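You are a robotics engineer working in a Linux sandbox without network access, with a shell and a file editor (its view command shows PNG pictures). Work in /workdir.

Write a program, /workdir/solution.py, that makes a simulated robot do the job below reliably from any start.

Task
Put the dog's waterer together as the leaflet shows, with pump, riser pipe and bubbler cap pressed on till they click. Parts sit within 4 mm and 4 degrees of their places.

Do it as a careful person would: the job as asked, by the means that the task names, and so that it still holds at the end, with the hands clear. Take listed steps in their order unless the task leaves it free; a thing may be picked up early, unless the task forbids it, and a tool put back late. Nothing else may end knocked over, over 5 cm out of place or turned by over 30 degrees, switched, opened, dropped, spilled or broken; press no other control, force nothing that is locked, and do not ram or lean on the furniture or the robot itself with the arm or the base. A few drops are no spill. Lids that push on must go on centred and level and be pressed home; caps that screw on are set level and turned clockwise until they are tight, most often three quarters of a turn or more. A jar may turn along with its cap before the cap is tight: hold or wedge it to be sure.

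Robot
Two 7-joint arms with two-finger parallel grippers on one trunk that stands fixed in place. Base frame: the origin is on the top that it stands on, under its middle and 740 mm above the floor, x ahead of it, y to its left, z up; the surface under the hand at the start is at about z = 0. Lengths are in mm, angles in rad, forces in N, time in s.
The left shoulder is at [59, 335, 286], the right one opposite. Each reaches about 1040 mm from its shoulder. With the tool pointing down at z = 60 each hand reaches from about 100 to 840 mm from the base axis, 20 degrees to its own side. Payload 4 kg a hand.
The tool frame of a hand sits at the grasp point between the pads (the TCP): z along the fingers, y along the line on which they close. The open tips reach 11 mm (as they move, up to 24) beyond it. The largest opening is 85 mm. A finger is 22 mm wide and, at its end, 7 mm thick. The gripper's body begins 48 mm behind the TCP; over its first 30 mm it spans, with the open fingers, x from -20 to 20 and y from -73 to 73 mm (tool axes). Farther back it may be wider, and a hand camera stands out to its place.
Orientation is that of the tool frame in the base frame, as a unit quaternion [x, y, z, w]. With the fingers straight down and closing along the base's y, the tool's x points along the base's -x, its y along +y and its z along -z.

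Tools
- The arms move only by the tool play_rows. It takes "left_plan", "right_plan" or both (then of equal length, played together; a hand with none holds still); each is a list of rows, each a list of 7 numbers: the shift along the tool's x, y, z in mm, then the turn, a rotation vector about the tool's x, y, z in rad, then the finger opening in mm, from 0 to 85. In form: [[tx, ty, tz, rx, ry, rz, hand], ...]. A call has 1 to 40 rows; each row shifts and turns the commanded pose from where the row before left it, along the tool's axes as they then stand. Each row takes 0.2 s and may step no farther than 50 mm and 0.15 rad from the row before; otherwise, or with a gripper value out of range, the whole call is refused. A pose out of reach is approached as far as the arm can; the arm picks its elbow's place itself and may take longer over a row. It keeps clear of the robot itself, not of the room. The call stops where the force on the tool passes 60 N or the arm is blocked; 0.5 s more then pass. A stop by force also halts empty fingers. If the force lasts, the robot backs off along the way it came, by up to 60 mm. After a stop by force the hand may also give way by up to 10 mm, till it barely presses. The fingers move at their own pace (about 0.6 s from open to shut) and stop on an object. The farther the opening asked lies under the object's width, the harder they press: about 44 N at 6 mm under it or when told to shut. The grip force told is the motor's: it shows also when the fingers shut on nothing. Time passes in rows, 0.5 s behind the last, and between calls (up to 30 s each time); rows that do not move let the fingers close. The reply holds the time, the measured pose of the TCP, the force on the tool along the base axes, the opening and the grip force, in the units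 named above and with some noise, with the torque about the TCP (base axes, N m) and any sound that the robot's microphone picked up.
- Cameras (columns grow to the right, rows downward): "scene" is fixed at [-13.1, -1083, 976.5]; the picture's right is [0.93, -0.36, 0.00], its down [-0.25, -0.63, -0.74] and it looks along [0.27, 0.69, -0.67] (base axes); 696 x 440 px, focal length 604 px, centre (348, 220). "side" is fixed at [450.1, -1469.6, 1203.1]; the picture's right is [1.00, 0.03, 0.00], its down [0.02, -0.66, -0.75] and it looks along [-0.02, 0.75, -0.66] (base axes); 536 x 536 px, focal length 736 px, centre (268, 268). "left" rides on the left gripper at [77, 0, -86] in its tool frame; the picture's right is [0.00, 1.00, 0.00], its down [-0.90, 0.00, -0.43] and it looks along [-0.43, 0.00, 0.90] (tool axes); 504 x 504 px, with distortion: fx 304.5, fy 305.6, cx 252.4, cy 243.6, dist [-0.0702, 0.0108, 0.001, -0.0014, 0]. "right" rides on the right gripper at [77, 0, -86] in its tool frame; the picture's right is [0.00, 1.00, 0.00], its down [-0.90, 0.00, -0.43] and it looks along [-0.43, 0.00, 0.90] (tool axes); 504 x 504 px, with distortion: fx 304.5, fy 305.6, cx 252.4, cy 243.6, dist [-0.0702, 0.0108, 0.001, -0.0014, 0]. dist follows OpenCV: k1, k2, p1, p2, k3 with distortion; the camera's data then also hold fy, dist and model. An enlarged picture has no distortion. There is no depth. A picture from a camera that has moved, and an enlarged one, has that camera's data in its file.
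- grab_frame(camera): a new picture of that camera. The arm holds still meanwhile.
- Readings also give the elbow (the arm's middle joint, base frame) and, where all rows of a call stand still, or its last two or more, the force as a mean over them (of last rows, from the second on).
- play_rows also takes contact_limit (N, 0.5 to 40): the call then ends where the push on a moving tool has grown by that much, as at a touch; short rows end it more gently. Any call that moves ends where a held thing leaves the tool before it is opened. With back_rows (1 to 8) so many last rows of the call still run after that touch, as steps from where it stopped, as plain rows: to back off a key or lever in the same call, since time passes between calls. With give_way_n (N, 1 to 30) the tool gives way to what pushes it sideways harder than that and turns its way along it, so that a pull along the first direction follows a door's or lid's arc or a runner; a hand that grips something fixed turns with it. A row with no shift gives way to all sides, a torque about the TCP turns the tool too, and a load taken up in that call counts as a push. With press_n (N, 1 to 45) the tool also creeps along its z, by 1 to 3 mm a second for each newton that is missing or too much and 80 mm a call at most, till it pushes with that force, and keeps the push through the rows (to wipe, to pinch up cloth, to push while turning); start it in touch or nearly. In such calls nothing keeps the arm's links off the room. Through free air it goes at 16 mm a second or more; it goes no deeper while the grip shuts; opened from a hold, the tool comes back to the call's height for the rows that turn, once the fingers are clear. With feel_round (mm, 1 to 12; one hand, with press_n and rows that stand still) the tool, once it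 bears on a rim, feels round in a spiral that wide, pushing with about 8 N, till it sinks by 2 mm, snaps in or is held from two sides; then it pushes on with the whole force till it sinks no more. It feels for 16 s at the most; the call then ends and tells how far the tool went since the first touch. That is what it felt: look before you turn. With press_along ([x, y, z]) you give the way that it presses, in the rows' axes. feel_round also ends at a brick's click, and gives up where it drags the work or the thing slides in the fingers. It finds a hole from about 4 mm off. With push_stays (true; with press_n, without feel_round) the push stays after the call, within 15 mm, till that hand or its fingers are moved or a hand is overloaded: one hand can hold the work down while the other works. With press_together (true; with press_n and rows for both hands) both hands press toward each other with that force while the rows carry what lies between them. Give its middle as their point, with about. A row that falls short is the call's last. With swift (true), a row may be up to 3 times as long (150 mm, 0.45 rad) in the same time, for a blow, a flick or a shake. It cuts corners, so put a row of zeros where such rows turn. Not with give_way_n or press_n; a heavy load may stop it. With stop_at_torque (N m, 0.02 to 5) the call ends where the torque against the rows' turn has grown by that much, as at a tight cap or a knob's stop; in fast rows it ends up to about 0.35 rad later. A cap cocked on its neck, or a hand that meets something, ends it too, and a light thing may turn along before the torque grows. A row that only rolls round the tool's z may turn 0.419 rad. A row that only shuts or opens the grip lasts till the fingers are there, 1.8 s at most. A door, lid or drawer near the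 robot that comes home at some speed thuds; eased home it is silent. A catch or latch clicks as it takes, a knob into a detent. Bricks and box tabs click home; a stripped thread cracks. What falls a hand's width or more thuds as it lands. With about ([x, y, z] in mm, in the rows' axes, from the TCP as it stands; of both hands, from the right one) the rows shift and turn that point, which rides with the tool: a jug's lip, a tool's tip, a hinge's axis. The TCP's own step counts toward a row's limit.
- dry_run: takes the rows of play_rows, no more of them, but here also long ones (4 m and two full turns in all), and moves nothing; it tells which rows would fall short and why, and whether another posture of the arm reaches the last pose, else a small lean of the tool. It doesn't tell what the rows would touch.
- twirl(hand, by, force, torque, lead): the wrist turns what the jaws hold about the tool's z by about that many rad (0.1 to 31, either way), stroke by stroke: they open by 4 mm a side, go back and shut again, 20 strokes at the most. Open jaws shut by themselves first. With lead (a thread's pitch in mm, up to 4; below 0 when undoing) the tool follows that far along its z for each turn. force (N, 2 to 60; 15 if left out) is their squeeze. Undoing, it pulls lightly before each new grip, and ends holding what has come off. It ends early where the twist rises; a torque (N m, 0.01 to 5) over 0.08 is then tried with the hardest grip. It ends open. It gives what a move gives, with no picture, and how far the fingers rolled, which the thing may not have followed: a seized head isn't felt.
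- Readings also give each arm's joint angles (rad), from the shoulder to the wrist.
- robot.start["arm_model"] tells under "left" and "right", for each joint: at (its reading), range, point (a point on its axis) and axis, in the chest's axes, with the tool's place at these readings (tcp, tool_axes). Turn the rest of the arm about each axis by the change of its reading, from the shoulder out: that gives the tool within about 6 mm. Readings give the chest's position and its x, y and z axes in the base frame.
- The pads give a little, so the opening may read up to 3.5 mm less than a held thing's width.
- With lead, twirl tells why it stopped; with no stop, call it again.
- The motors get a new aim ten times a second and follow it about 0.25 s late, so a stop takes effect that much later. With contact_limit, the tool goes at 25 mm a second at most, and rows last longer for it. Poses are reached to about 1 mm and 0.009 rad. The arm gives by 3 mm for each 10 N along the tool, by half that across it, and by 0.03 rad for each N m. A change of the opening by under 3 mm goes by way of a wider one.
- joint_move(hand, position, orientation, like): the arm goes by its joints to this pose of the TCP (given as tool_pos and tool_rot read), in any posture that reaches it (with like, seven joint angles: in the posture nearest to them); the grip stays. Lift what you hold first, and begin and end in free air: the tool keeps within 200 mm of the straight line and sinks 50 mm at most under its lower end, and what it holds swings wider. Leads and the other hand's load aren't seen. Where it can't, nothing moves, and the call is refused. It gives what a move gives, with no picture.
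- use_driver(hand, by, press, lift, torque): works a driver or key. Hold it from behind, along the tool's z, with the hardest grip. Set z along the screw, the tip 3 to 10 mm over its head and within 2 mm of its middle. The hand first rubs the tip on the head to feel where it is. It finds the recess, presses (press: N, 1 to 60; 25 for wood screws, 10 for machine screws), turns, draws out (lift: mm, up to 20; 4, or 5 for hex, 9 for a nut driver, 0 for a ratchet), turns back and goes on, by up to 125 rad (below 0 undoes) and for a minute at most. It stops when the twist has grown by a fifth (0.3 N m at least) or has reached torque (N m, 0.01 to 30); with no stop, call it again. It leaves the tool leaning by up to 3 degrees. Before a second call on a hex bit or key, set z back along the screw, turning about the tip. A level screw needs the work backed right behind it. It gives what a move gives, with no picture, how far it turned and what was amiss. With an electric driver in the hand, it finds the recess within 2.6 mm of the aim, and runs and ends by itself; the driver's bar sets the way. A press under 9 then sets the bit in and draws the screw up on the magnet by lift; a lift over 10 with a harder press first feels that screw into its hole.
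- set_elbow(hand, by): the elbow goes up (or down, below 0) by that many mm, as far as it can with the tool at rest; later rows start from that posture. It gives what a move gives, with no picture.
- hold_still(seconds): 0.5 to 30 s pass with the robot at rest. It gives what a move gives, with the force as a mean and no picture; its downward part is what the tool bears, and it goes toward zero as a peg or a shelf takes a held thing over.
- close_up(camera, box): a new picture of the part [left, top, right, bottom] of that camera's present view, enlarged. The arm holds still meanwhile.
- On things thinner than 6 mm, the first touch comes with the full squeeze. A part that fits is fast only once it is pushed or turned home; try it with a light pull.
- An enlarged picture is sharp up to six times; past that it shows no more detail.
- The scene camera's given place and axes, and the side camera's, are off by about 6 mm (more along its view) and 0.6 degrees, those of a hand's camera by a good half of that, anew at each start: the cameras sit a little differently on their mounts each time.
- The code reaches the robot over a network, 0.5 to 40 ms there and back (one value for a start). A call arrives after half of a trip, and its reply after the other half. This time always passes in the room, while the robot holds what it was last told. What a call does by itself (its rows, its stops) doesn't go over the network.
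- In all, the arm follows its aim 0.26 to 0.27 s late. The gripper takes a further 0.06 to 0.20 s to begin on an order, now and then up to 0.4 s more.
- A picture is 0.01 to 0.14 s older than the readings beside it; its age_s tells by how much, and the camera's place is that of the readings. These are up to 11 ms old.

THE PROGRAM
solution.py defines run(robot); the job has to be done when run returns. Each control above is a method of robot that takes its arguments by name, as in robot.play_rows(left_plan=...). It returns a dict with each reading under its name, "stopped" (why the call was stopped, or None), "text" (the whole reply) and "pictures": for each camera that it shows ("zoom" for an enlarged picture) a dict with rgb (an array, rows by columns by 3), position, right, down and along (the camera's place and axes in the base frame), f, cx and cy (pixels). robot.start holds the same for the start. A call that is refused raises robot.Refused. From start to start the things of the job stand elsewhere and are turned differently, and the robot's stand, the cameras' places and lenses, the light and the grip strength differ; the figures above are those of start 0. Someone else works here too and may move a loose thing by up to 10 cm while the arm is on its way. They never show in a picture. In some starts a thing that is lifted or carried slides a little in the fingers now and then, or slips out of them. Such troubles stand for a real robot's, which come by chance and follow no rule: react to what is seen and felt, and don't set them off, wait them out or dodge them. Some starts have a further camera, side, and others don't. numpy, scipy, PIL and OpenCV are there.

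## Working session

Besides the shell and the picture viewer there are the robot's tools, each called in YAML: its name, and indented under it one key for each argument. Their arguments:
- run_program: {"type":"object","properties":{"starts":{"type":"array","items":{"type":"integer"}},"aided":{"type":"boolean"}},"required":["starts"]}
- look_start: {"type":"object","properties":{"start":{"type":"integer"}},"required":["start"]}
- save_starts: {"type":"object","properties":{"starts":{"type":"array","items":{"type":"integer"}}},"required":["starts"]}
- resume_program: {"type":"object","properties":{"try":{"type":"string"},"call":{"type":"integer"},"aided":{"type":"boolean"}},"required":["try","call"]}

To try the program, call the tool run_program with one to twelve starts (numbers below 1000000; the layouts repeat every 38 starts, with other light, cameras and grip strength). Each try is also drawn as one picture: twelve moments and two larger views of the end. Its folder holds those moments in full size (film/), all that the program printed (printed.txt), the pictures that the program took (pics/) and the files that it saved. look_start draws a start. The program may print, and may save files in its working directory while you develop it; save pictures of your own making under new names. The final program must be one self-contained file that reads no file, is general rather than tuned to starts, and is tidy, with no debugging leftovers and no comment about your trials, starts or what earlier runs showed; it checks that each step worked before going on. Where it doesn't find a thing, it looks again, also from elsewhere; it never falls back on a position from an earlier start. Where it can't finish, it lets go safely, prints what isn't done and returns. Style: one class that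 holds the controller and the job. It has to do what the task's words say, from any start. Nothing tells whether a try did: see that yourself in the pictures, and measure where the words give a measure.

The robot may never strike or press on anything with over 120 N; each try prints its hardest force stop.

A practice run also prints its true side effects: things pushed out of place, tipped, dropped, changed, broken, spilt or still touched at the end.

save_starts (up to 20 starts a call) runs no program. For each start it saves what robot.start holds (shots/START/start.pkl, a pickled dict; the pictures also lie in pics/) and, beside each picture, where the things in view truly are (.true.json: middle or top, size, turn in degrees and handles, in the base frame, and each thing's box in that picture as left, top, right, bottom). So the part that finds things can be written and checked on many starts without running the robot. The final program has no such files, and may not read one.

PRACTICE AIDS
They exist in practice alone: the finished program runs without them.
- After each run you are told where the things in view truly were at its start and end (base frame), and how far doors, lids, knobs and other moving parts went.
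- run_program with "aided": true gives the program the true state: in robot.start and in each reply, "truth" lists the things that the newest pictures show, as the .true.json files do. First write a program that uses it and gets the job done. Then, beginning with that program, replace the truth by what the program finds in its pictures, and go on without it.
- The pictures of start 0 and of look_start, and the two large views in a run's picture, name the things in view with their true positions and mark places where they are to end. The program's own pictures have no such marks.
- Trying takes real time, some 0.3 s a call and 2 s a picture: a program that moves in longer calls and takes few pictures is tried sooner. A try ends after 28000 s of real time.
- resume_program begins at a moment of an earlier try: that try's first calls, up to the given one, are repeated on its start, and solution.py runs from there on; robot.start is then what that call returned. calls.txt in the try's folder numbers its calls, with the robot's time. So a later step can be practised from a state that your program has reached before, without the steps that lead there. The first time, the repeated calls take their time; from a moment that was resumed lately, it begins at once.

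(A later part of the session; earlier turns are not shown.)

```bash
cd /workdir && ls && wc -l src/*.py && cat src/00_head.py src/10_arm.py
```

```text
b_init.pkl
b_out.pkl
bundle.py
col.pkl
dev_a.py
dev_b.py
dev_c.py
dev_collect.py
dev_d.py
devlog.py
fitshape.py
geo.py
kin.py
lg.sh
lib.py
mont.py
off.py
pics
probe1.py
probe2.py
probe3.py
probe4.py
runs
shots
solution.py
src
start0
summ.py
summ.txt
t1.py
t2.py
t3.py
t4.py
t5.py
t6.py
t7.py
t8.py
truth.py
v
v1.py
   87 src/00_head.py
  162 src/10_arm.py
  108 src/20_move.py
  248 src/30_see.py
  149 src/40_find.py
  253 src/50_handle.py
  129 src/60_job.py
 1136 total
"""Puts the dog's waterer together: pump, foam ring, riser pipe, tray, filter, dish, bubbler cap.

Every part is a body of revolution. Parts are found by colour in the hand cameras' pictures and
measured by fitting their outlines to enlarged pictures. Lengths are in mm, angles in rad.
"""
import itertools

import cv2
import numpy as np
from scipy.optimize import least_squares
from scipy.spatial.transform import Rotation

UP = np.array([0.0, 0.0, 1.0])
SIDE = {"left": 1.0, "right": -1.0}
OTHER = {"left": "right", "right": "left"}
ORDER = ("pump", "ring", "pipe", "tray", "filter", "dish", "cap")

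# profile: half section as (radius, height); rims: circles and walls: cylinders that show as edges;
# width, tips: diameter gripped and height of the fingertips; entry, seat: height of the part's
# foot where it meets its mate and where it rests; clicks: whether it snaps on.
PARTS = {
    "basin": dict(
        profile=[(0, 0), (95.5, 0), (95.5, 78), (94, 80), (90.3, 80), (88, 58), (79.6, 58), (79.6, 6), (29, 6),
                 (29, 13), (23, 13), (21.7, 11), (21.7, 7.5), (0, 7.5)],
        rims=[(93.9, 80), (90.3, 80), (28.95, 13), (23.05, 13)], walls=[], colour="filled", seat=0.0),
    "pump": dict(
        profile=[(0, 0), (21, 0), (21, 27), (19, 30), (4.8, 30), (4.8, 40), (3.7, 42), (0, 42)],
        rims=[(20.95, 27), (19, 30), (4.8, 40), (3.7, 42), (20.9, 1)], walls=[(20.95, 2, 26), (4.8, 31, 39)],
        colour="dark", width=42.0, tips=12.0, entry=13.0, seat=7.8, mate="basin", clicks=True),
    "ring": dict(
        profile=[(21.7, 0), (29, 0), (29, 24), (21.7, 24)],
        rims=[(28.95, 24), (21.7, 24), (28.9, 0)], walls=[(28.95, 1, 23)],
        colour="yellow", width=58.0, tips=6.0, entry=50.0, seat=13.0, mate="pump", clicks=False),
    "pipe": dict(
        profile=[(4.6, 0), (12, 0), (12, 13), (7, 13), (7, 73.5), (5.8, 76), (4.6, 76)],
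        rims=[(11.9, 0), (12, 13), (4.6, 76)], walls=[(12, 1, 12), (7, 15, 73)],
        colour="pale", width=14.0, tips=42.0, entry=50.0, seat=38.2, mate="pump", clicks=True),
    "tray": dict(
        profile=[(8.7, 0), (87, 0), (87, 10), (84.5, 10), (84.5, 3), (14, 3), (14, 17.5), (12.5, 20), (8.7, 20)],
        rims=[(87.2, 10), (84.4, 10), (8.7, 20), (12.5, 20)], walls=[],
        colour="pale", width=28.0, tips=5.5, entry=114.2, seat=58.3, mate="pipe", clicks=False),
    "filter": dict(
        profile=[(14.7, 0), (78, 0), (78, 8), (20, 8), (20, 18), (14.7, 18)],
        rims=[(78, 8.3), (74, 8.5), (20, 18), (14.7, 18)], walls=[],
        colour="carbon", width=40.0, tips=9.5, entry=80.0, seat=60.9, mate="tray", clicks=False),
    "dish": dict(
        profile=[(8.7, 0), (96, 0), (96, 12), (94, 12), (93, 4), (16, 6), (16, 24), (8.7, 24)],
        rims=[(96, 12.4), (94, 12), (16, 24), (8.7, 24)], walls=[],
        colour="grey", width=32.0, tips=9.0, entry=114.2, seat=74.1, mate="pipe", clicks=False),
    "cap": dict(
        profile=[(0, 0), (14, 0), (14, 13), (23, 13), (23, 20.5), (4, 25.8), (0, 25.8)],
        rims=[(23, 20.5), (23, 13.4), (4, 25.8), (14, 0)], walls=[],
        colour="green", width=46.0, tips=6.0, entry=114.2, seat=102.2, mate="pipe", clicks=True),
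}
for _part in PARTS.values():
    _part["radius"], _part["height"] = np.max(_part["profile"], axis=0)

LEAFLET = (420.0, 193.0, 265.0)     # width, depth and height of the leaning sheet
WRIST = 309.5                       # from the grasp point back to the wrist's centre
HEADINGS = np.radians(np.arange(0, 360, 10))
PARKS = {"left": np.array([330.0, 300.0, 300.0]), "right": np.array([350.0, -400.0, 290.0])}
LOOKOUTS = [("left", 370, 225, -90), ("right", 370, -220, -90), ("right", 380, -340, 90), ("right", 340, -500, 90),
            ("left", 400, 320, -90), ("right", 270, -560, 0), ("left", 350, 150, 90), ("right", 330, -130, 10),
            ("right", 420, -400, -140), ("left", 380, 310, 20)]     # hand, x, y and the camera's heading in degrees
CELL, MAP_CORNER, MAP_SIZE = 2.0, np.array([-240.0, -1000.0]), (920, 630)   # maps of the table
FOUND = 0.62                        # share of an outline that has to lie on edges


class Assembler:
    """Controller for both arms, and the job."""

    def __init__(self, robot):
        self.robot = robot
        self.state = robot.start
        self.arms = {hand: self.read_arm(hand) for hand in SIDE}
        self.opening = {hand: 85.0 for hand in SIDE}
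        self.mount = {hand: np.zeros(6) for hand in SIDE}
        self.offset = {hand: np.zeros(3) for hand in SIDE}
        self.lens = {hand: self.view_of(robot.start["pictures"][hand], hand) for hand in SIDE}
        self.place = {}
        self.leaflet = None
        self.done = []
        self.held = None
        self.sounds = []
        self.basin_lost = False
        self.sections = {}

    # ------------------------------------------------------------------ arm geometry

    def read_arm(self, hand):
        """The arm's joint axes and tool pose in the base frame."""
        model = self.robot.start["arm_model"][hand]
        chest = np.array(self.robot.start["chest position"])
        axes = np.array(model["axis"])
        return dict(at=np.array(model["at"]), range=np.array(model["range"]),
                    points=np.array(model["point"]) + chest, tcp=np.array(model["tcp"]) + chest,
                    axes=axes / np.linalg.norm(axes, axis=1, keepdims=True),
                    tool=Rotation.from_matrix(np.array(model["tool_axes"]).T).as_matrix())

    @staticmethod
    def turn(vector):
        return cv2.Rodrigues(np.asarray(vector, float))[0]

    @staticmethod
    def turn_of(matrix):
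        return Rotation.from_matrix(matrix).as_rotvec()

    @staticmethod
    def wrap(angle):
        return (angle + np.pi) % (2 * np.pi) - np.pi

    def attitude(self, heading, lean=0.0):
        """Tool pointing down, camera towards heading; a positive lean tips the wrist that way too."""
        return self.turn(UP * heading) @ self.turn([0, lean, 0]) @ np.diag([1.0, -1.0, -1.0])

    @staticmethod
    def heading_of(axes):
        return np.arctan2(axes[0, 1], -axes[1, 1])

    def shoulder(self, hand):
        points = self.arms[hand]["points"]
        return np.array([points[0, 0], points[0, 1], points[1, 2]])

    def bearing(self, hand, point):
        away = point[:2] - self.shoulder(hand)[:2]
        return np.arctan2(away[1], away[0])

    def forward(self, hand, joints):
        """Tool position and axes, and the joints' points and axes."""
        arm = self.arms[hand]
        axes, shift, points, lines = np.eye(3), np.zeros(3), [], []
        for point, axis, angle in zip(arm["points"], arm["axes"], joints - arm["at"]):
            points.append(axes @ point + shift)
            lines.append(axes @ axis)
            step = self.turn(axis * angle)
            shift = shift + axes @ (point - step @ point)
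            axes = axes @ step
        return axes @ arm["tcp"] + shift, axes @ arm["tool"], np.array(points), np.array(lines)

    def posture(self, hand, position, axes):
        """Joint angles that reach the pose with the elbow on top, or None."""
        arm = self.arms[hand]
        swing = arm["axes"][0, 2] * self.bearing(hand, position - WRIST * axes[:, 2])
        joints = np.array([swing, 0.3, 0.0, 1.8, 0.0, 1.0, 0.0])
        _, tool, _, lines = self.forward(hand, joints)
        joints[6] = np.arctan2(np.cross(tool[:, 1], axes[:, 1]) @ lines[6], tool[:, 1] @ axes[:, 1])
        for _ in range(25):
            tcp, tool, points, lines = self.forward(hand, joints)
            error = np.r_[position - tcp, 300 * self.turn_of(axes @ tool.T)]
            if np.linalg.norm(error) < 0.5:
                room = np.minimum(joints - arm["range"][:, 0], arm["range"][:, 1] - joints)
                return joints if (room > [0.1, 0.1, 0.1, 0.015, 0.1, 0.05, 0.3]).all() else None
            jacobian = np.c_[np.cross(lines, tcp - points), 300 * lines].T
            jacobian[:, 2] = 0
            step = jacobian.T @ np.linalg.solve(jacobian @ jacobian.T + 100 * np.eye(6), error)
            joints += np.clip(step, -0.4, 0.4)
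        return None

    def within_reach(self, hand, position, axes):
        span = np.linalg.norm(position - WRIST * axes[:, 2] - self.shoulder(hand))
        return 250 < span < 715 and abs(self.roll_of(hand, position, axes)) < 2.6

    @staticmethod
    def tip_reach(opening):
        """How far the fingertips stand out beyond the grasp point."""
        return float(np.interp(opening, [0, 14, 28, 42, 58, 72, 85], [24.2, 24.2, 23.7, 22.3, 19.2, 15.4, 11]))

    def hand_balls(self, opening):
        """The hand as balls (x, y, z, radius) in the tool frame."""
        tip, half = self.tip_reach(opening), opening / 2
        balls = [(0, 0, -72, 24), (0, 0, -105, 40), (0, 0, -150, 42), (0, 0, -200, 40), (0, 0, -255, 45),
                 (0, 0, -WRIST, 50), (82, 0, -96, 21), (55, 0, -105, 15), (-40, 0, -100, 22)]
        for side in (-1, 1):
            balls += [(x, side * (half + 4), tip - z, 6) for x in (-5.5, 5.5) for z in (6, 18, 30)]
            balls += [(0, side * (half + 13), tip - 50, 18), (0, side * 54, -62, 19), (0, side * 54, -85, 17),
                      (0, side * 26, -66, 21), (57, side * 25, -145, 24)]
        return np.array(balls, float)

    def part_balls(self, name):
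        """The held part's outermost points, as small balls in the tool frame."""
        foot, axis = self.held["pose"]
        angles = np.linspace(0, 2 * np.pi, 24 if PARTS[name]["radius"] > 50 else 8, endpoint=False)
        corners = cv2.convexHull(np.array(PARTS[name]["profile"], np.float32))[:, 0]
        centres = np.concatenate([self.circle(radius, height, angles) for radius, height in corners])
        return np.c_[foot + centres @ self.frame_of(axis).T, np.ones(len(centres))]

    # ------------------------------------------------------------------ room

    def clearance(self, centres, radii, ignore=()):
        """The least gap between some balls and all that stands around."""
        x, y, z = centres.T
        posts = [(*self.shoulder(hand)[:2], 50, 345) for hand in SIDE] + [(-10, 0, 85, 110)]
        far, left = 640.0, 430.0
        for name, (foot, axis) in self.place.items():
            radius, height = PARTS[name]["radius"], PARTS[name]["height"]
            middle = foot + axis * height / 2
            far, left = max(far, middle[0] + radius + 45), max(left, middle[1] + radius + 10)
            if axis[2] < 0.9:
                radius = height = np.hypot(radius, height / 2)
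                height += middle[2]
            else:
                height += foot[2]
            if name not in ignore:
                posts.append((middle[0], middle[1], radius, height))
        px, py, pr, ph = np.array(posts).T[:, :, None]
        aside, above = np.hypot(x - px, y - py) - pr, z - ph
        gaps = list(np.where((aside > 0) & (above > 0), np.hypot(aside, above), np.maximum(aside, above)))
        if self.leaflet is not None:
            width, depth, height = LEAFLET
            back, across, _ = ((centres - [*self.leaflet[:2], 0]) @ self.turn(UP * self.leaflet[2])).T
            front = (z * depth - back * height) / np.hypot(depth, height)
            gaps.append(np.max([front, -back, np.abs(across) - width / 2, z - height], axis=0) - 5)
            far = max(far, self.leaflet[0] + depth + 25)
        shelf = np.maximum(np.maximum(far - 170 - x, 655 - z), y + 150)
        gaps += [far - x, left - y, shelf]
        return float((np.min(gaps, axis=0) - radii).min())

    def pose_clearance(self, poses, balls, ignore=()):
        centres = np.concatenate([position + balls[:, :3] @ axes.T for position, axes in poses])
        return self.clearance(centres, np.tile(balls[:, 3], len(poses)), ignore)

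    def swing_clearance(self, hand, begin, end):
        """The hand's least gap while the joints go evenly from one posture to another."""
        poses = [self.forward(hand, begin + share * (end - begin))[:2] for share in np.linspace(0, 1, 25)]
        return self.pose_clearance(poses, self.hand_balls(self.opening[hand]))

    def roll_of(self, hand, position, axes):
        """The camera's heading, counted from the arm's own direction."""
        return self.wrap(self.heading_of(axes) - self.bearing(hand, position - WRIST * axes[:, 2]))

    def choose_pose(self, hands, attitudes, position_for, balls, ignore, roll=None):
        """The reachable pose with the most room and the least lean, or None.

        position_for(axes) gives the grasp point; each attitude is tried there and up to a hand's width above.
        """
        options = []
        for hand, axes in itertools.product(hands, attitudes):
            position = position_for(axes)
            if not self.within_reach(hand, position, axes):
                continue
            gap = self.pose_clearance([(position + rise * UP, axes) for rise in (0, 30, 65, 100)], balls, ignore)
            wanted = 1.6 * SIDE[hand] if roll is None else roll
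            cost = (100 * np.arccos(min(1, -axes[2, 2])) + 2 * abs(self.roll_of(hand, position, axes) - wanted)
                    + 0.5 * max(0, 25 - gap) + 6 * max(0, 7 - gap) + 40 * hands.index(hand))
            options.append((cost, gap, hand, position, axes))
        for _, gap, hand, position, axes in sorted(options, key=lambda option: option[0])[:60]:
            if gap > 0 and self.posture(hand, position, axes) is not None:
                return hand, position, axes
        return None
```

```bash
cd /workdir && cat src/20_move.py src/30_see.py
```

```text
    # ------------------------------------------------------------------ motion

    def pose(self, hand):
        return (np.array(self.state[hand + "_tool_pos"]) - self.offset[hand],
                Rotation.from_quat(self.state[hand + "_tool_rot"]).as_matrix())

    def joints(self, hand):
        return np.array(self.state[hand + "_joint angles"], float)

    def command(self, control, **arguments):
        """Calls one of the robot's moving controls; returns why it stopped, or None."""
        try:
            self.state = getattr(self.robot, control)(**arguments)
        except self.robot.Refused as refusal:
            raise RuntimeError(f"{control} was refused: {refusal}") from None
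        self.sounds += [sound.strip() for sound in (self.state.get("heard") or "").split(",") if sound.strip()]
        return self.state["stopped"]

    def play(self, hand, rows, **options):
        """Plays rows of six numbers at the present opening; returns why it stopped, or None."""
        rows = [[*map(float, row), float(self.opening[hand])] for row in rows]
        for first in range(0, len(rows), 40):
            if self.command("play_rows", **{hand + "_plan": rows[first:first + 40]}, **options):
                return self.state["stopped"]
        return None

    def rows_through(self, hand, poses):
        rows, (position, axes) = [], self.pose(hand)
        for next_position, next_axes in poses:
            rows.append(np.r_[(next_position - position) @ axes, self.turn_of(axes.T @ next_axes)])
            position, axes = next_position, next_axes
        return rows

    def line(self, begin, end, step):
        """Poses from begin (left out) to end, at most step apart."""
        shift, turn = end[0] - begin[0], self.turn_of(begin[1].T @ end[1])
        count = int(max(np.linalg.norm(shift) / step, np.linalg.norm(turn) / 0.12)) + 1
        return [(begin[0] + share * shift, begin[1] @ self.turn(share * turn))
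                for share in np.arange(1, count + 1) / count]

    def glide(self, hand, position, axes=None, step=30.0, rest=0, **options):
        """Moves the tool in a straight line; returns why it stopped, or None."""
        begin = self.pose(hand)
        poses = self.line(begin, (position, begin[1] if axes is None else axes), step)
        return self.play(hand, self.rows_through(hand, poses) + [np.zeros(6)] * rest, **options)

    def go(self, hand, position, axes=None, step=30.0, **options):
        """A straight move on which nothing should be met."""
        stopped = self.glide(hand, position, axes, step, **options)
        if stopped:
            raise RuntimeError(f"the {hand} hand was stopped: {stopped}")

    def settle(self, hand, position, axes):
        """Corrects what the joints' friction leaves of the way to a pose."""
        for _ in range(4):
            now, now_axes = self.pose(hand)
            error, twist = position - now, self.turn_of(now_axes.T @ axes)
            if np.hypot(*error[:2]) < 0.6 and abs(error[2]) < 1.0 and np.linalg.norm(twist) < 0.01:
                break
            self.go(hand, now + 0.6 * error, now_axes @ self.turn(0.6 * twist))

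    def nudge(self, hand, shift):
        """Shifts the commanded pose a little; gives the force on the tool afterwards."""
        self.play(hand, [np.r_[shift @ self.pose(hand)[1], 0, 0, 0]] + [np.zeros(6)] * 4)
        return np.array(self.state.get(hand + "_mean force", self.state[hand + "_wrist_force"]))

    def set_fingers(self, hand, opening):
        self.opening[hand] = opening
        self.play(hand, [np.zeros(6)] * 2)

    def swing(self, hand, position, axes):
        """Takes the empty hand through free air to a pose, with the elbow on top."""
        goal = self.posture(hand, position, axes)
        if goal is None:
            raise RuntimeError(f"the {hand} hand cannot reach {np.round(position)}")
        stops, begin = [(position, axes)], self.joints(hand)
        best = self.swing_clearance(hand, begin, goal)
        if best < min(20, *(self.swing_clearance(hand, joints, joints) - 3 for joints in (begin, goal))):
            for share, (upper, bend) in itertools.product((0.5, 0.15, 0.85), ((0.05, 1.85), (-0.15, 2.05), (0.3, 1.6))):
                via = begin + share * (goal - begin)
                via[1:6] = upper, 0.0, bend, 0.0, np.pi - upper - bend
                gap = min(self.swing_clearance(hand, begin, via), self.swing_clearance(hand, via, goal), 25)
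                if gap > best + 1:
                    best, stops = gap, [self.forward(hand, via)[:2], stops[-1]]
        for position, axes in stops:
            like = self.posture(hand, position, axes)
            stopped = self.command("joint_move", hand=hand, position=(position + self.offset[hand]).tolist(),
                                   orientation=Rotation.from_matrix(axes).as_quat().tolist(),
                                   like=(goal if like is None else like).tolist())
            if stopped:
                raise RuntimeError(f"the {hand} arm was stopped: {stopped}")

    def rise(self, hand, height):
        """Takes the hand straight up to a height, slowly at first."""
        begin = position, axes = self.pose(hand)
        if position[2] < height - 2:
            slow = (position + UP * min(14, height - position[2]), axes)
            poses = self.line(begin, slow, 5) + self.line(slow, (np.r_[position[:2], height], axes), 22)
            stopped = self.play(hand, self.rows_through(hand, poses))
            if stopped:
                raise RuntimeError(f"the {hand} hand was stopped: {stopped}")

    def park(self, hand):
        """Takes the empty hand out of the other one's way."""
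        if np.linalg.norm(self.pose(hand)[0] - PARKS[hand]) > 30:
            self.rise(hand, 160)
            self.swing(hand, PARKS[hand], self.attitude(SIDE[hand] * np.pi / 2))

    # ------------------------------------------------------------------ pictures

    def view_of(self, picture, hand=None):
        """A picture with its camera's data and, for a hand's camera, the state of that hand."""
        view = dict(rgb=np.asarray(picture["rgb"]), hand=hand, eye=np.array(picture["position"], float),
                    axes=np.array([picture[key] for key in ("right", "down", "along")], float).T,
                    focal=np.array([picture["f"], picture.get("fy", picture["f"])], float),
                    centre=np.array([picture["cx"], picture["cy"]]) - 0.5, dist=picture.get("dist"))
        if hand:
            view.update(eye=view["eye"] - self.offset[hand], tool=self.pose(hand), opening=self.state[hand + "_opening"])
        return view

    def view_from(self, hand, position, axes):
        """The data that a hand's camera would have with the tool at this pose."""
        view = self.lens[hand]
        change = axes @ view["tool"][1].T
        return dict(view, eye=position + change @ (view["eye"] - view["tool"][0]), axes=change @ view["axes"],
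                    tool=(position, axes), opening=self.opening[hand])

    def look(self, hand, point=None, radius=None):
        """A picture from a hand's camera; with a point, enlarged to what lies round it."""
        self.play(hand, [np.zeros(6)])
        if point is None:
            return self.view_of(self.robot.grab_frame(camera=hand)["pictures"][hand], hand)
        view = self.view_from(hand, *self.pose(hand))
        size = np.array(view["rgb"].shape[1::-1])
        half = int(np.clip(1.15 * radius * self.scale(view, point), size.min() / 12, size.min() / 2))
        corner = np.clip(self.project(view, point).astype(int) - half, 0, size - 2 * half)
        box = [*corner.tolist(), *(corner + 2 * half).tolist()]
        return self.view_of(self.robot.close_up(camera=hand, box=box)["pictures"]["zoom"], hand)

    def camera(self, view, mount=None):
        """The camera's place and axes, corrected for how it sits on its mount."""
        if not view["hand"]:
            return view["eye"], view["axes"]
        mount = self.mount[view["hand"]] if mount is None else mount
        return view["eye"] + view["axes"] @ mount[:3], view["axes"] @ self.turn(mount[3:])

    def project(self, view, points, mount=None):
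        eye, axes = self.camera(view, mount)
        local = (points - eye) @ axes
        depth = np.maximum(local[..., 2], 1e-3)
        x, y = np.clip(local[..., 0] / depth, -3, 3), np.clip(local[..., 1] / depth, -3, 3)
        x = np.where(local[..., 2] > 1, x, 3)
        if view["dist"] is not None:
            k1, k2, p1, p2, k3 = view["dist"]
            r2 = x * x + y * y
            gain = 1 + r2 * (k1 + r2 * (k2 + r2 * k3))
            x, y = (x * gain + 2 * p1 * x * y + p2 * (r2 + 2 * x * x),
                    y * gain + 2 * p2 * x * y + p1 * (r2 + 2 * y * y))
        return np.stack([x, y], axis=-1) * view["focal"] + view["centre"]

    def scale(self, view, point):
        """Pixels to the millimetre at a point."""
        eye, axes = self.camera(view)
        return view["focal"][0] / max((point - eye) @ axes[:, 2], 20.0)

    def in_sight(self, view, points, margin=1.0):
        """Which points lie within the picture and not behind the hand's own fingers."""
        pixels = self.project(view, points)
        seen = ((pixels > 4) & (pixels < np.array(view["rgb"].shape[1::-1]) - 5)).all(axis=-1)
        if not view["hand"]:
            return seen
        position, axes = view["tool"]
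        tip, half = self.tip_reach(view["opening"]), view["opening"] / 2
        eye = (self.camera(view)[0] - position) @ axes
        rays = (points - position) @ axes - eye
        rays[np.abs(rays) < 1e-9] = 1e-9
        boxes = [((-20, -75, -120), (20, 75, -46))]
        for side in (-1, 1):
            boxes += [((-11, side * half, tip - 40), (11, side * (half + 8), tip)),
                      ((-14, side * (half + 6), tip - 40), (14, side * (half + 15), tip - 12)),
                      ((-20, side * min(half, 22), -48), (20, side * 73, tip - 36))]
        for box in boxes:
            first = (np.min(box, axis=0) - margin - eye) / rays
            second = (np.max(box, axis=0) + margin - eye) / rays
            enter, leave = np.minimum(first, second).max(axis=-1), np.maximum(first, second).min(axis=-1)
            seen &= ~((enter < leave) & (enter < 1) & (leave > 0))
        return seen

    # ------------------------------------------------------------------ fitting outlines

    @staticmethod
    def circle(radius, height, angles):
        return np.c_[radius * np.cos(angles), radius * np.sin(angles), np.full(len(angles), float(height))]

    @staticmethod
    def frame_of(axis):
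        """Axes of a frame whose z is the given one."""
        first = np.cross([0.0, 1.0, 0.0] if abs(axis[1]) < 0.9 else [1.0, 0.0, 0.0], axis)
        first /= np.linalg.norm(first)
        return np.c_[first, np.cross(axis, first), axis]

    def hidden_by(self, name, pose, points, eye):
        """Which points the body of a part hides from the eye."""
        if name not in self.sections:
            section = np.zeros((440, 420), np.uint8)
            profile = np.array([(r or -3, z + 1) for r, z in PARTS[name]["profile"]])
            cv2.fillPoly(section, [np.round((profile * 4 - 0.5) * 16).astype(np.int32)], 1, shift=4)
            self.sections[name] = cv2.erode(section, np.ones((3, 3), np.uint8)) > 0
        frame = self.frame_of(pose[1])
        rays = (eye - points) / np.linalg.norm(eye - points, axis=1, keepdims=True)
        steps = np.r_[np.arange(0.8, 12, 0.8), np.arange(12, 170, 2.0)]
        path = ((points - pose[0]) @ frame)[:, None] + (rays @ frame)[:, None] * steps[:, None]
        columns = (4 * np.hypot(path[..., 0], path[..., 1])).astype(int).clip(0, 419)
        return self.sections[name][(4 * (path[..., 2] + 1)).astype(int).clip(0, 439), columns].any(axis=1)

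    def outline(self, name, pose, view, among=()):
        """Points on a part's visible edges, and the edges' normals in the picture."""
        frame, eye = self.frame_of(pose[1]), self.camera(view)[0]
        points, along = [], []
        for radius, height in PARTS[name]["rims"]:
            angles = np.linspace(0, 2 * np.pi, int(np.clip(5 * radius, 30, 140)), endpoint=False)
            points.append(self.circle(radius, height, angles))
            along.append(self.circle(1, 0, angles + np.pi / 2))
        x, y, _ = (eye - pose[0]) @ frame
        for radius, low, high in PARTS[name]["walls"]:
            if np.hypot(x, y) > 1.2 * radius:
                angles = np.arctan2(y, x) + np.array([-1, 1]) * np.arccos(radius / np.hypot(x, y))
                for height in np.arange(low, high, 2.0):
                    points.append(self.circle(radius, height, angles))
                    along.append([UP, UP])
        points, along = pose[0] + np.concatenate(points) @ frame.T, np.concatenate(along) @ frame.T
        keep = self.in_sight(view, points)
        for body, body_pose in ((name, pose), *among):
            keep &= ~self.hidden_by(body, body_pose, points, eye)
        points, along = points[keep], along[keep]
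        tangents = self.project(view, points + 0.1 * along) - self.project(view, points)
        return points, tangents[:, ::-1] * [1, -1] / (np.linalg.norm(tangents, axis=1, keepdims=True) + 1e-9)

    @staticmethod
    def tones(view, blur):
        """The picture, smoothed, with its dark tones spread out."""
        if blur not in view:
            view[blur] = cv2.GaussianBlur(16 * np.sqrt(view["rgb"].astype(np.float32) + 4), (0, 0), blur)
        return view[blur]

    def find_edges(self, view, pixels, normals, reach):
        """The strongest edge within reach pixels along each normal, and a weight for it."""
        steps = np.arange(-reach - 1.5, reach + 1.6, 0.5)
        grid = (pixels[:, None] + normals[:, None] * steps[:, None]).astype(np.float32)
        tones = cv2.remap(self.tones(view, 1.0), grid[..., 0], grid[..., 1], cv2.INTER_LINEAR,
                          borderMode=cv2.BORDER_REPLICATE)
        slope = np.linalg.norm(tones[:, 4:] - tones[:, :-4], axis=2)
        before, middle, after = slope[:, :-2], slope[:, 1:-1], slope[:, 2:]
        peaks = np.where((middle >= before) & (middle > after), middle, 0)
        best = (np.arange(len(pixels)), (np.sqrt(peaks) * (1 - 0.5 * (steps[3:-3] / reach) ** 2)).argmax(axis=1))
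        bend = np.minimum(before[best] - 2 * middle[best] + after[best], -1e-6)
        offset = steps[3:-3][best[1]] + np.clip(0.25 * (before[best] - after[best]) / bend, -0.25, 0.25)
        return pixels + normals * offset[:, None], np.clip((peaks[best] - 2.5) / 6, 0, 1)

    def best_shift(self, view, points, normals, move, spread):
        """Tries a grid of changes of pose and gives the one that lays most points on edges."""
        pixels = self.project(view, points)
        free = np.flatnonzero(spread)
        slopes = np.array([self.project(view, move(points, 0.01 * spread * np.eye(6)[k])) - pixels for k in free]) * 100
        travel = np.abs((slopes * normals).sum(axis=2)).mean(axis=1)
        step = max(1.0, (np.prod(np.maximum(2 * travel, 1)) / 6000) ** (1 / len(free)), travel.max() / 35)
        grid = np.array(list(itertools.product(*(np.linspace(-1, 1, 2 * int(t / step) + 1) * (t >= step)
                                                 for t in travel))))
        blur = round(1.1 * step, 1)
        tones = self.tones(view, blur)
        gx, gy = (blur * cv2.Scharr(tones, -1, *order, scale=1 / 16) for order in ((1, 0), (0, 1)))
        tensor = np.dstack([(gx * gx).sum(axis=2), (gx * gy).sum(axis=2), (gy * gy).sum(axis=2)])
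        pick = slice(None, None, 1 + len(points) // 260)
        spots = (pixels[pick] + np.tensordot(grid, slopes[:, pick], 1)).astype(np.float32)
        xx, xy, yy = np.moveaxis(cv2.remap(tensor, spots[..., 0], spots[..., 1], cv2.INTER_LINEAR), 2, 0)
        nx, ny = normals[pick].T
        across = np.maximum(nx * nx * xx + 2 * nx * ny * xy + ny * ny * yy, 0)
        strength = np.sqrt(across) - 1.5 * np.sqrt(np.maximum(xx + yy - across, 0))
        score = (strength / (np.abs(strength) + 20)).clip(0).mean(axis=1) * (1 - 0.03 * (grid ** 2).sum(axis=1))
        change = np.zeros(6)
        change[free] = grid[score.argmax()] * spread[free]
        return change

    def fit(self, name, views, pose, spread, axes=None, pivot=None, among=()):
        """Lays a part's outline on pictures of it; gives its pose and the share of the outline found.

        spread tells how far the part may be from pose: along the three axes, and about them at pivot.
        """
        spread, axes = np.array(spread, float), np.eye(3) if axes is None else axes
        pivot = pose[0] if pivot is None else pivot
        free = np.flatnonzero(spread)

        def move(points, change):
            return pivot + (points - pivot) @ self.turn(axes @ change[3:]).T + axes @ change[:3]

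        def moved(change):
            return move(pose[0], change), self.turn(axes @ change[3:]) @ pose[1]

        points, normals = self.outline(name, pose, views[0], among)
        if len(points) < 20:
            return pose, 0.0
        change = self.best_shift(views[0], points, normals, move, spread)
        for reach in (1.5, 1.0, 0.6, 0.5, 0.4):
            slopes, misses, weights, limits = [], [], [], []
            for view in views:
                points, normals = self.outline(name, moved(change), view, among)
                if not len(points):
                    continue
                pixels, scale = self.project(view, points), self.scale(view, points.mean(axis=0))
                found, weight = self.find_edges(view, pixels, normals, max(2.5, round(reach * scale)))
                rest = pivot + (points - pivot - axes @ change[:3]) @ self.turn(axes @ change[3:])
                nudged = [self.project(view, move(rest, change + 0.01 * spread * np.eye(6)[k])) for k in free]
                slopes.append(100 * ((np.array(nudged) - pixels) * normals).sum(axis=2).T / scale)
                misses.append(((found - pixels) * normals).sum(axis=1) / scale)
                weights.append(weight)
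                limits.append(np.full(len(points), max(0.3, 0.9 / scale)))
            if not slopes:
                return pose, 0.0
            slope, miss, weight, limit = map(np.concatenate, (slopes, misses, weights, limits))
            step = np.zeros(len(free))
            for _ in range(6):
                trust = weight / (limit ** 2 * (1 + ((miss - slope @ step) / (1.5 * reach * limit)) ** 2))
                step = np.linalg.solve(slope.T @ (slope * trust[:, None]) + 10 * np.eye(len(free)),
                                       slope.T @ (trust * miss) - 10 * change[free] / spread[free])
            change[free] += step * spread[free]
        return moved(change), float(np.mean((np.abs(miss - slope @ step) < limit) & (weight > 0.15)))

    def solve_mount(self, hand, views):
        """Finds how a hand's camera sits from pictures of the basin; gives the share of its outline found."""
        foot, sightings = self.place["basin"][0], []
        self.mount[hand] = np.zeros(6)
        for view in views:
            pose, _ = self.fit("basin", [view], (foot, UP), (14, 14, 8, 0, 0, 0))
            sightings.append(self.fit("basin", [view], pose, (2, 2, 3, 0.02, 0.02, 0))[0])
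        units = np.array([4, 4, 4, 0.007, 0.007, 0.007, 10, 10])
        guess = np.zeros(8)
        for reach in (0.8, 0.8, 0.6):
            edges = []
            for view, pose in zip(views, sightings):
                points, normals = self.outline("basin", pose, view)
                scale = self.scale(view, pose[0] + 40 * UP)
                found, weight = self.find_edges(view, self.project(view, points), normals, max(2.5, reach * scale))
                edges.append((view, (points - pose[0]) @ self.frame_of(pose[1]), found, normals, weight, scale))

            def misses(values):
                mount, middle = (values * units)[:6], foot + np.r_[(values * units)[6:], 0]
                return np.concatenate([((self.project(view, middle + local, mount) - found) * normals).sum(axis=1)
                                       * weight / scale for view, local, found, normals, weight, scale in edges]
                                      + [0.3 * values])

            guess = least_squares(misses, least_squares(misses, guess).x, loss="cauchy", f_scale=0.15).x
            self.mount[hand] = (guess * units)[:6]
            sightings = [(foot + np.r_[(guess * units)[6:], 0], UP)] * len(views)
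        self.place["basin"] = sightings[0]
        return min(self.fit("basin", [view], sightings[0], (0.01, 0.01, 0, 0, 0, 0))[1] for view in views)
```

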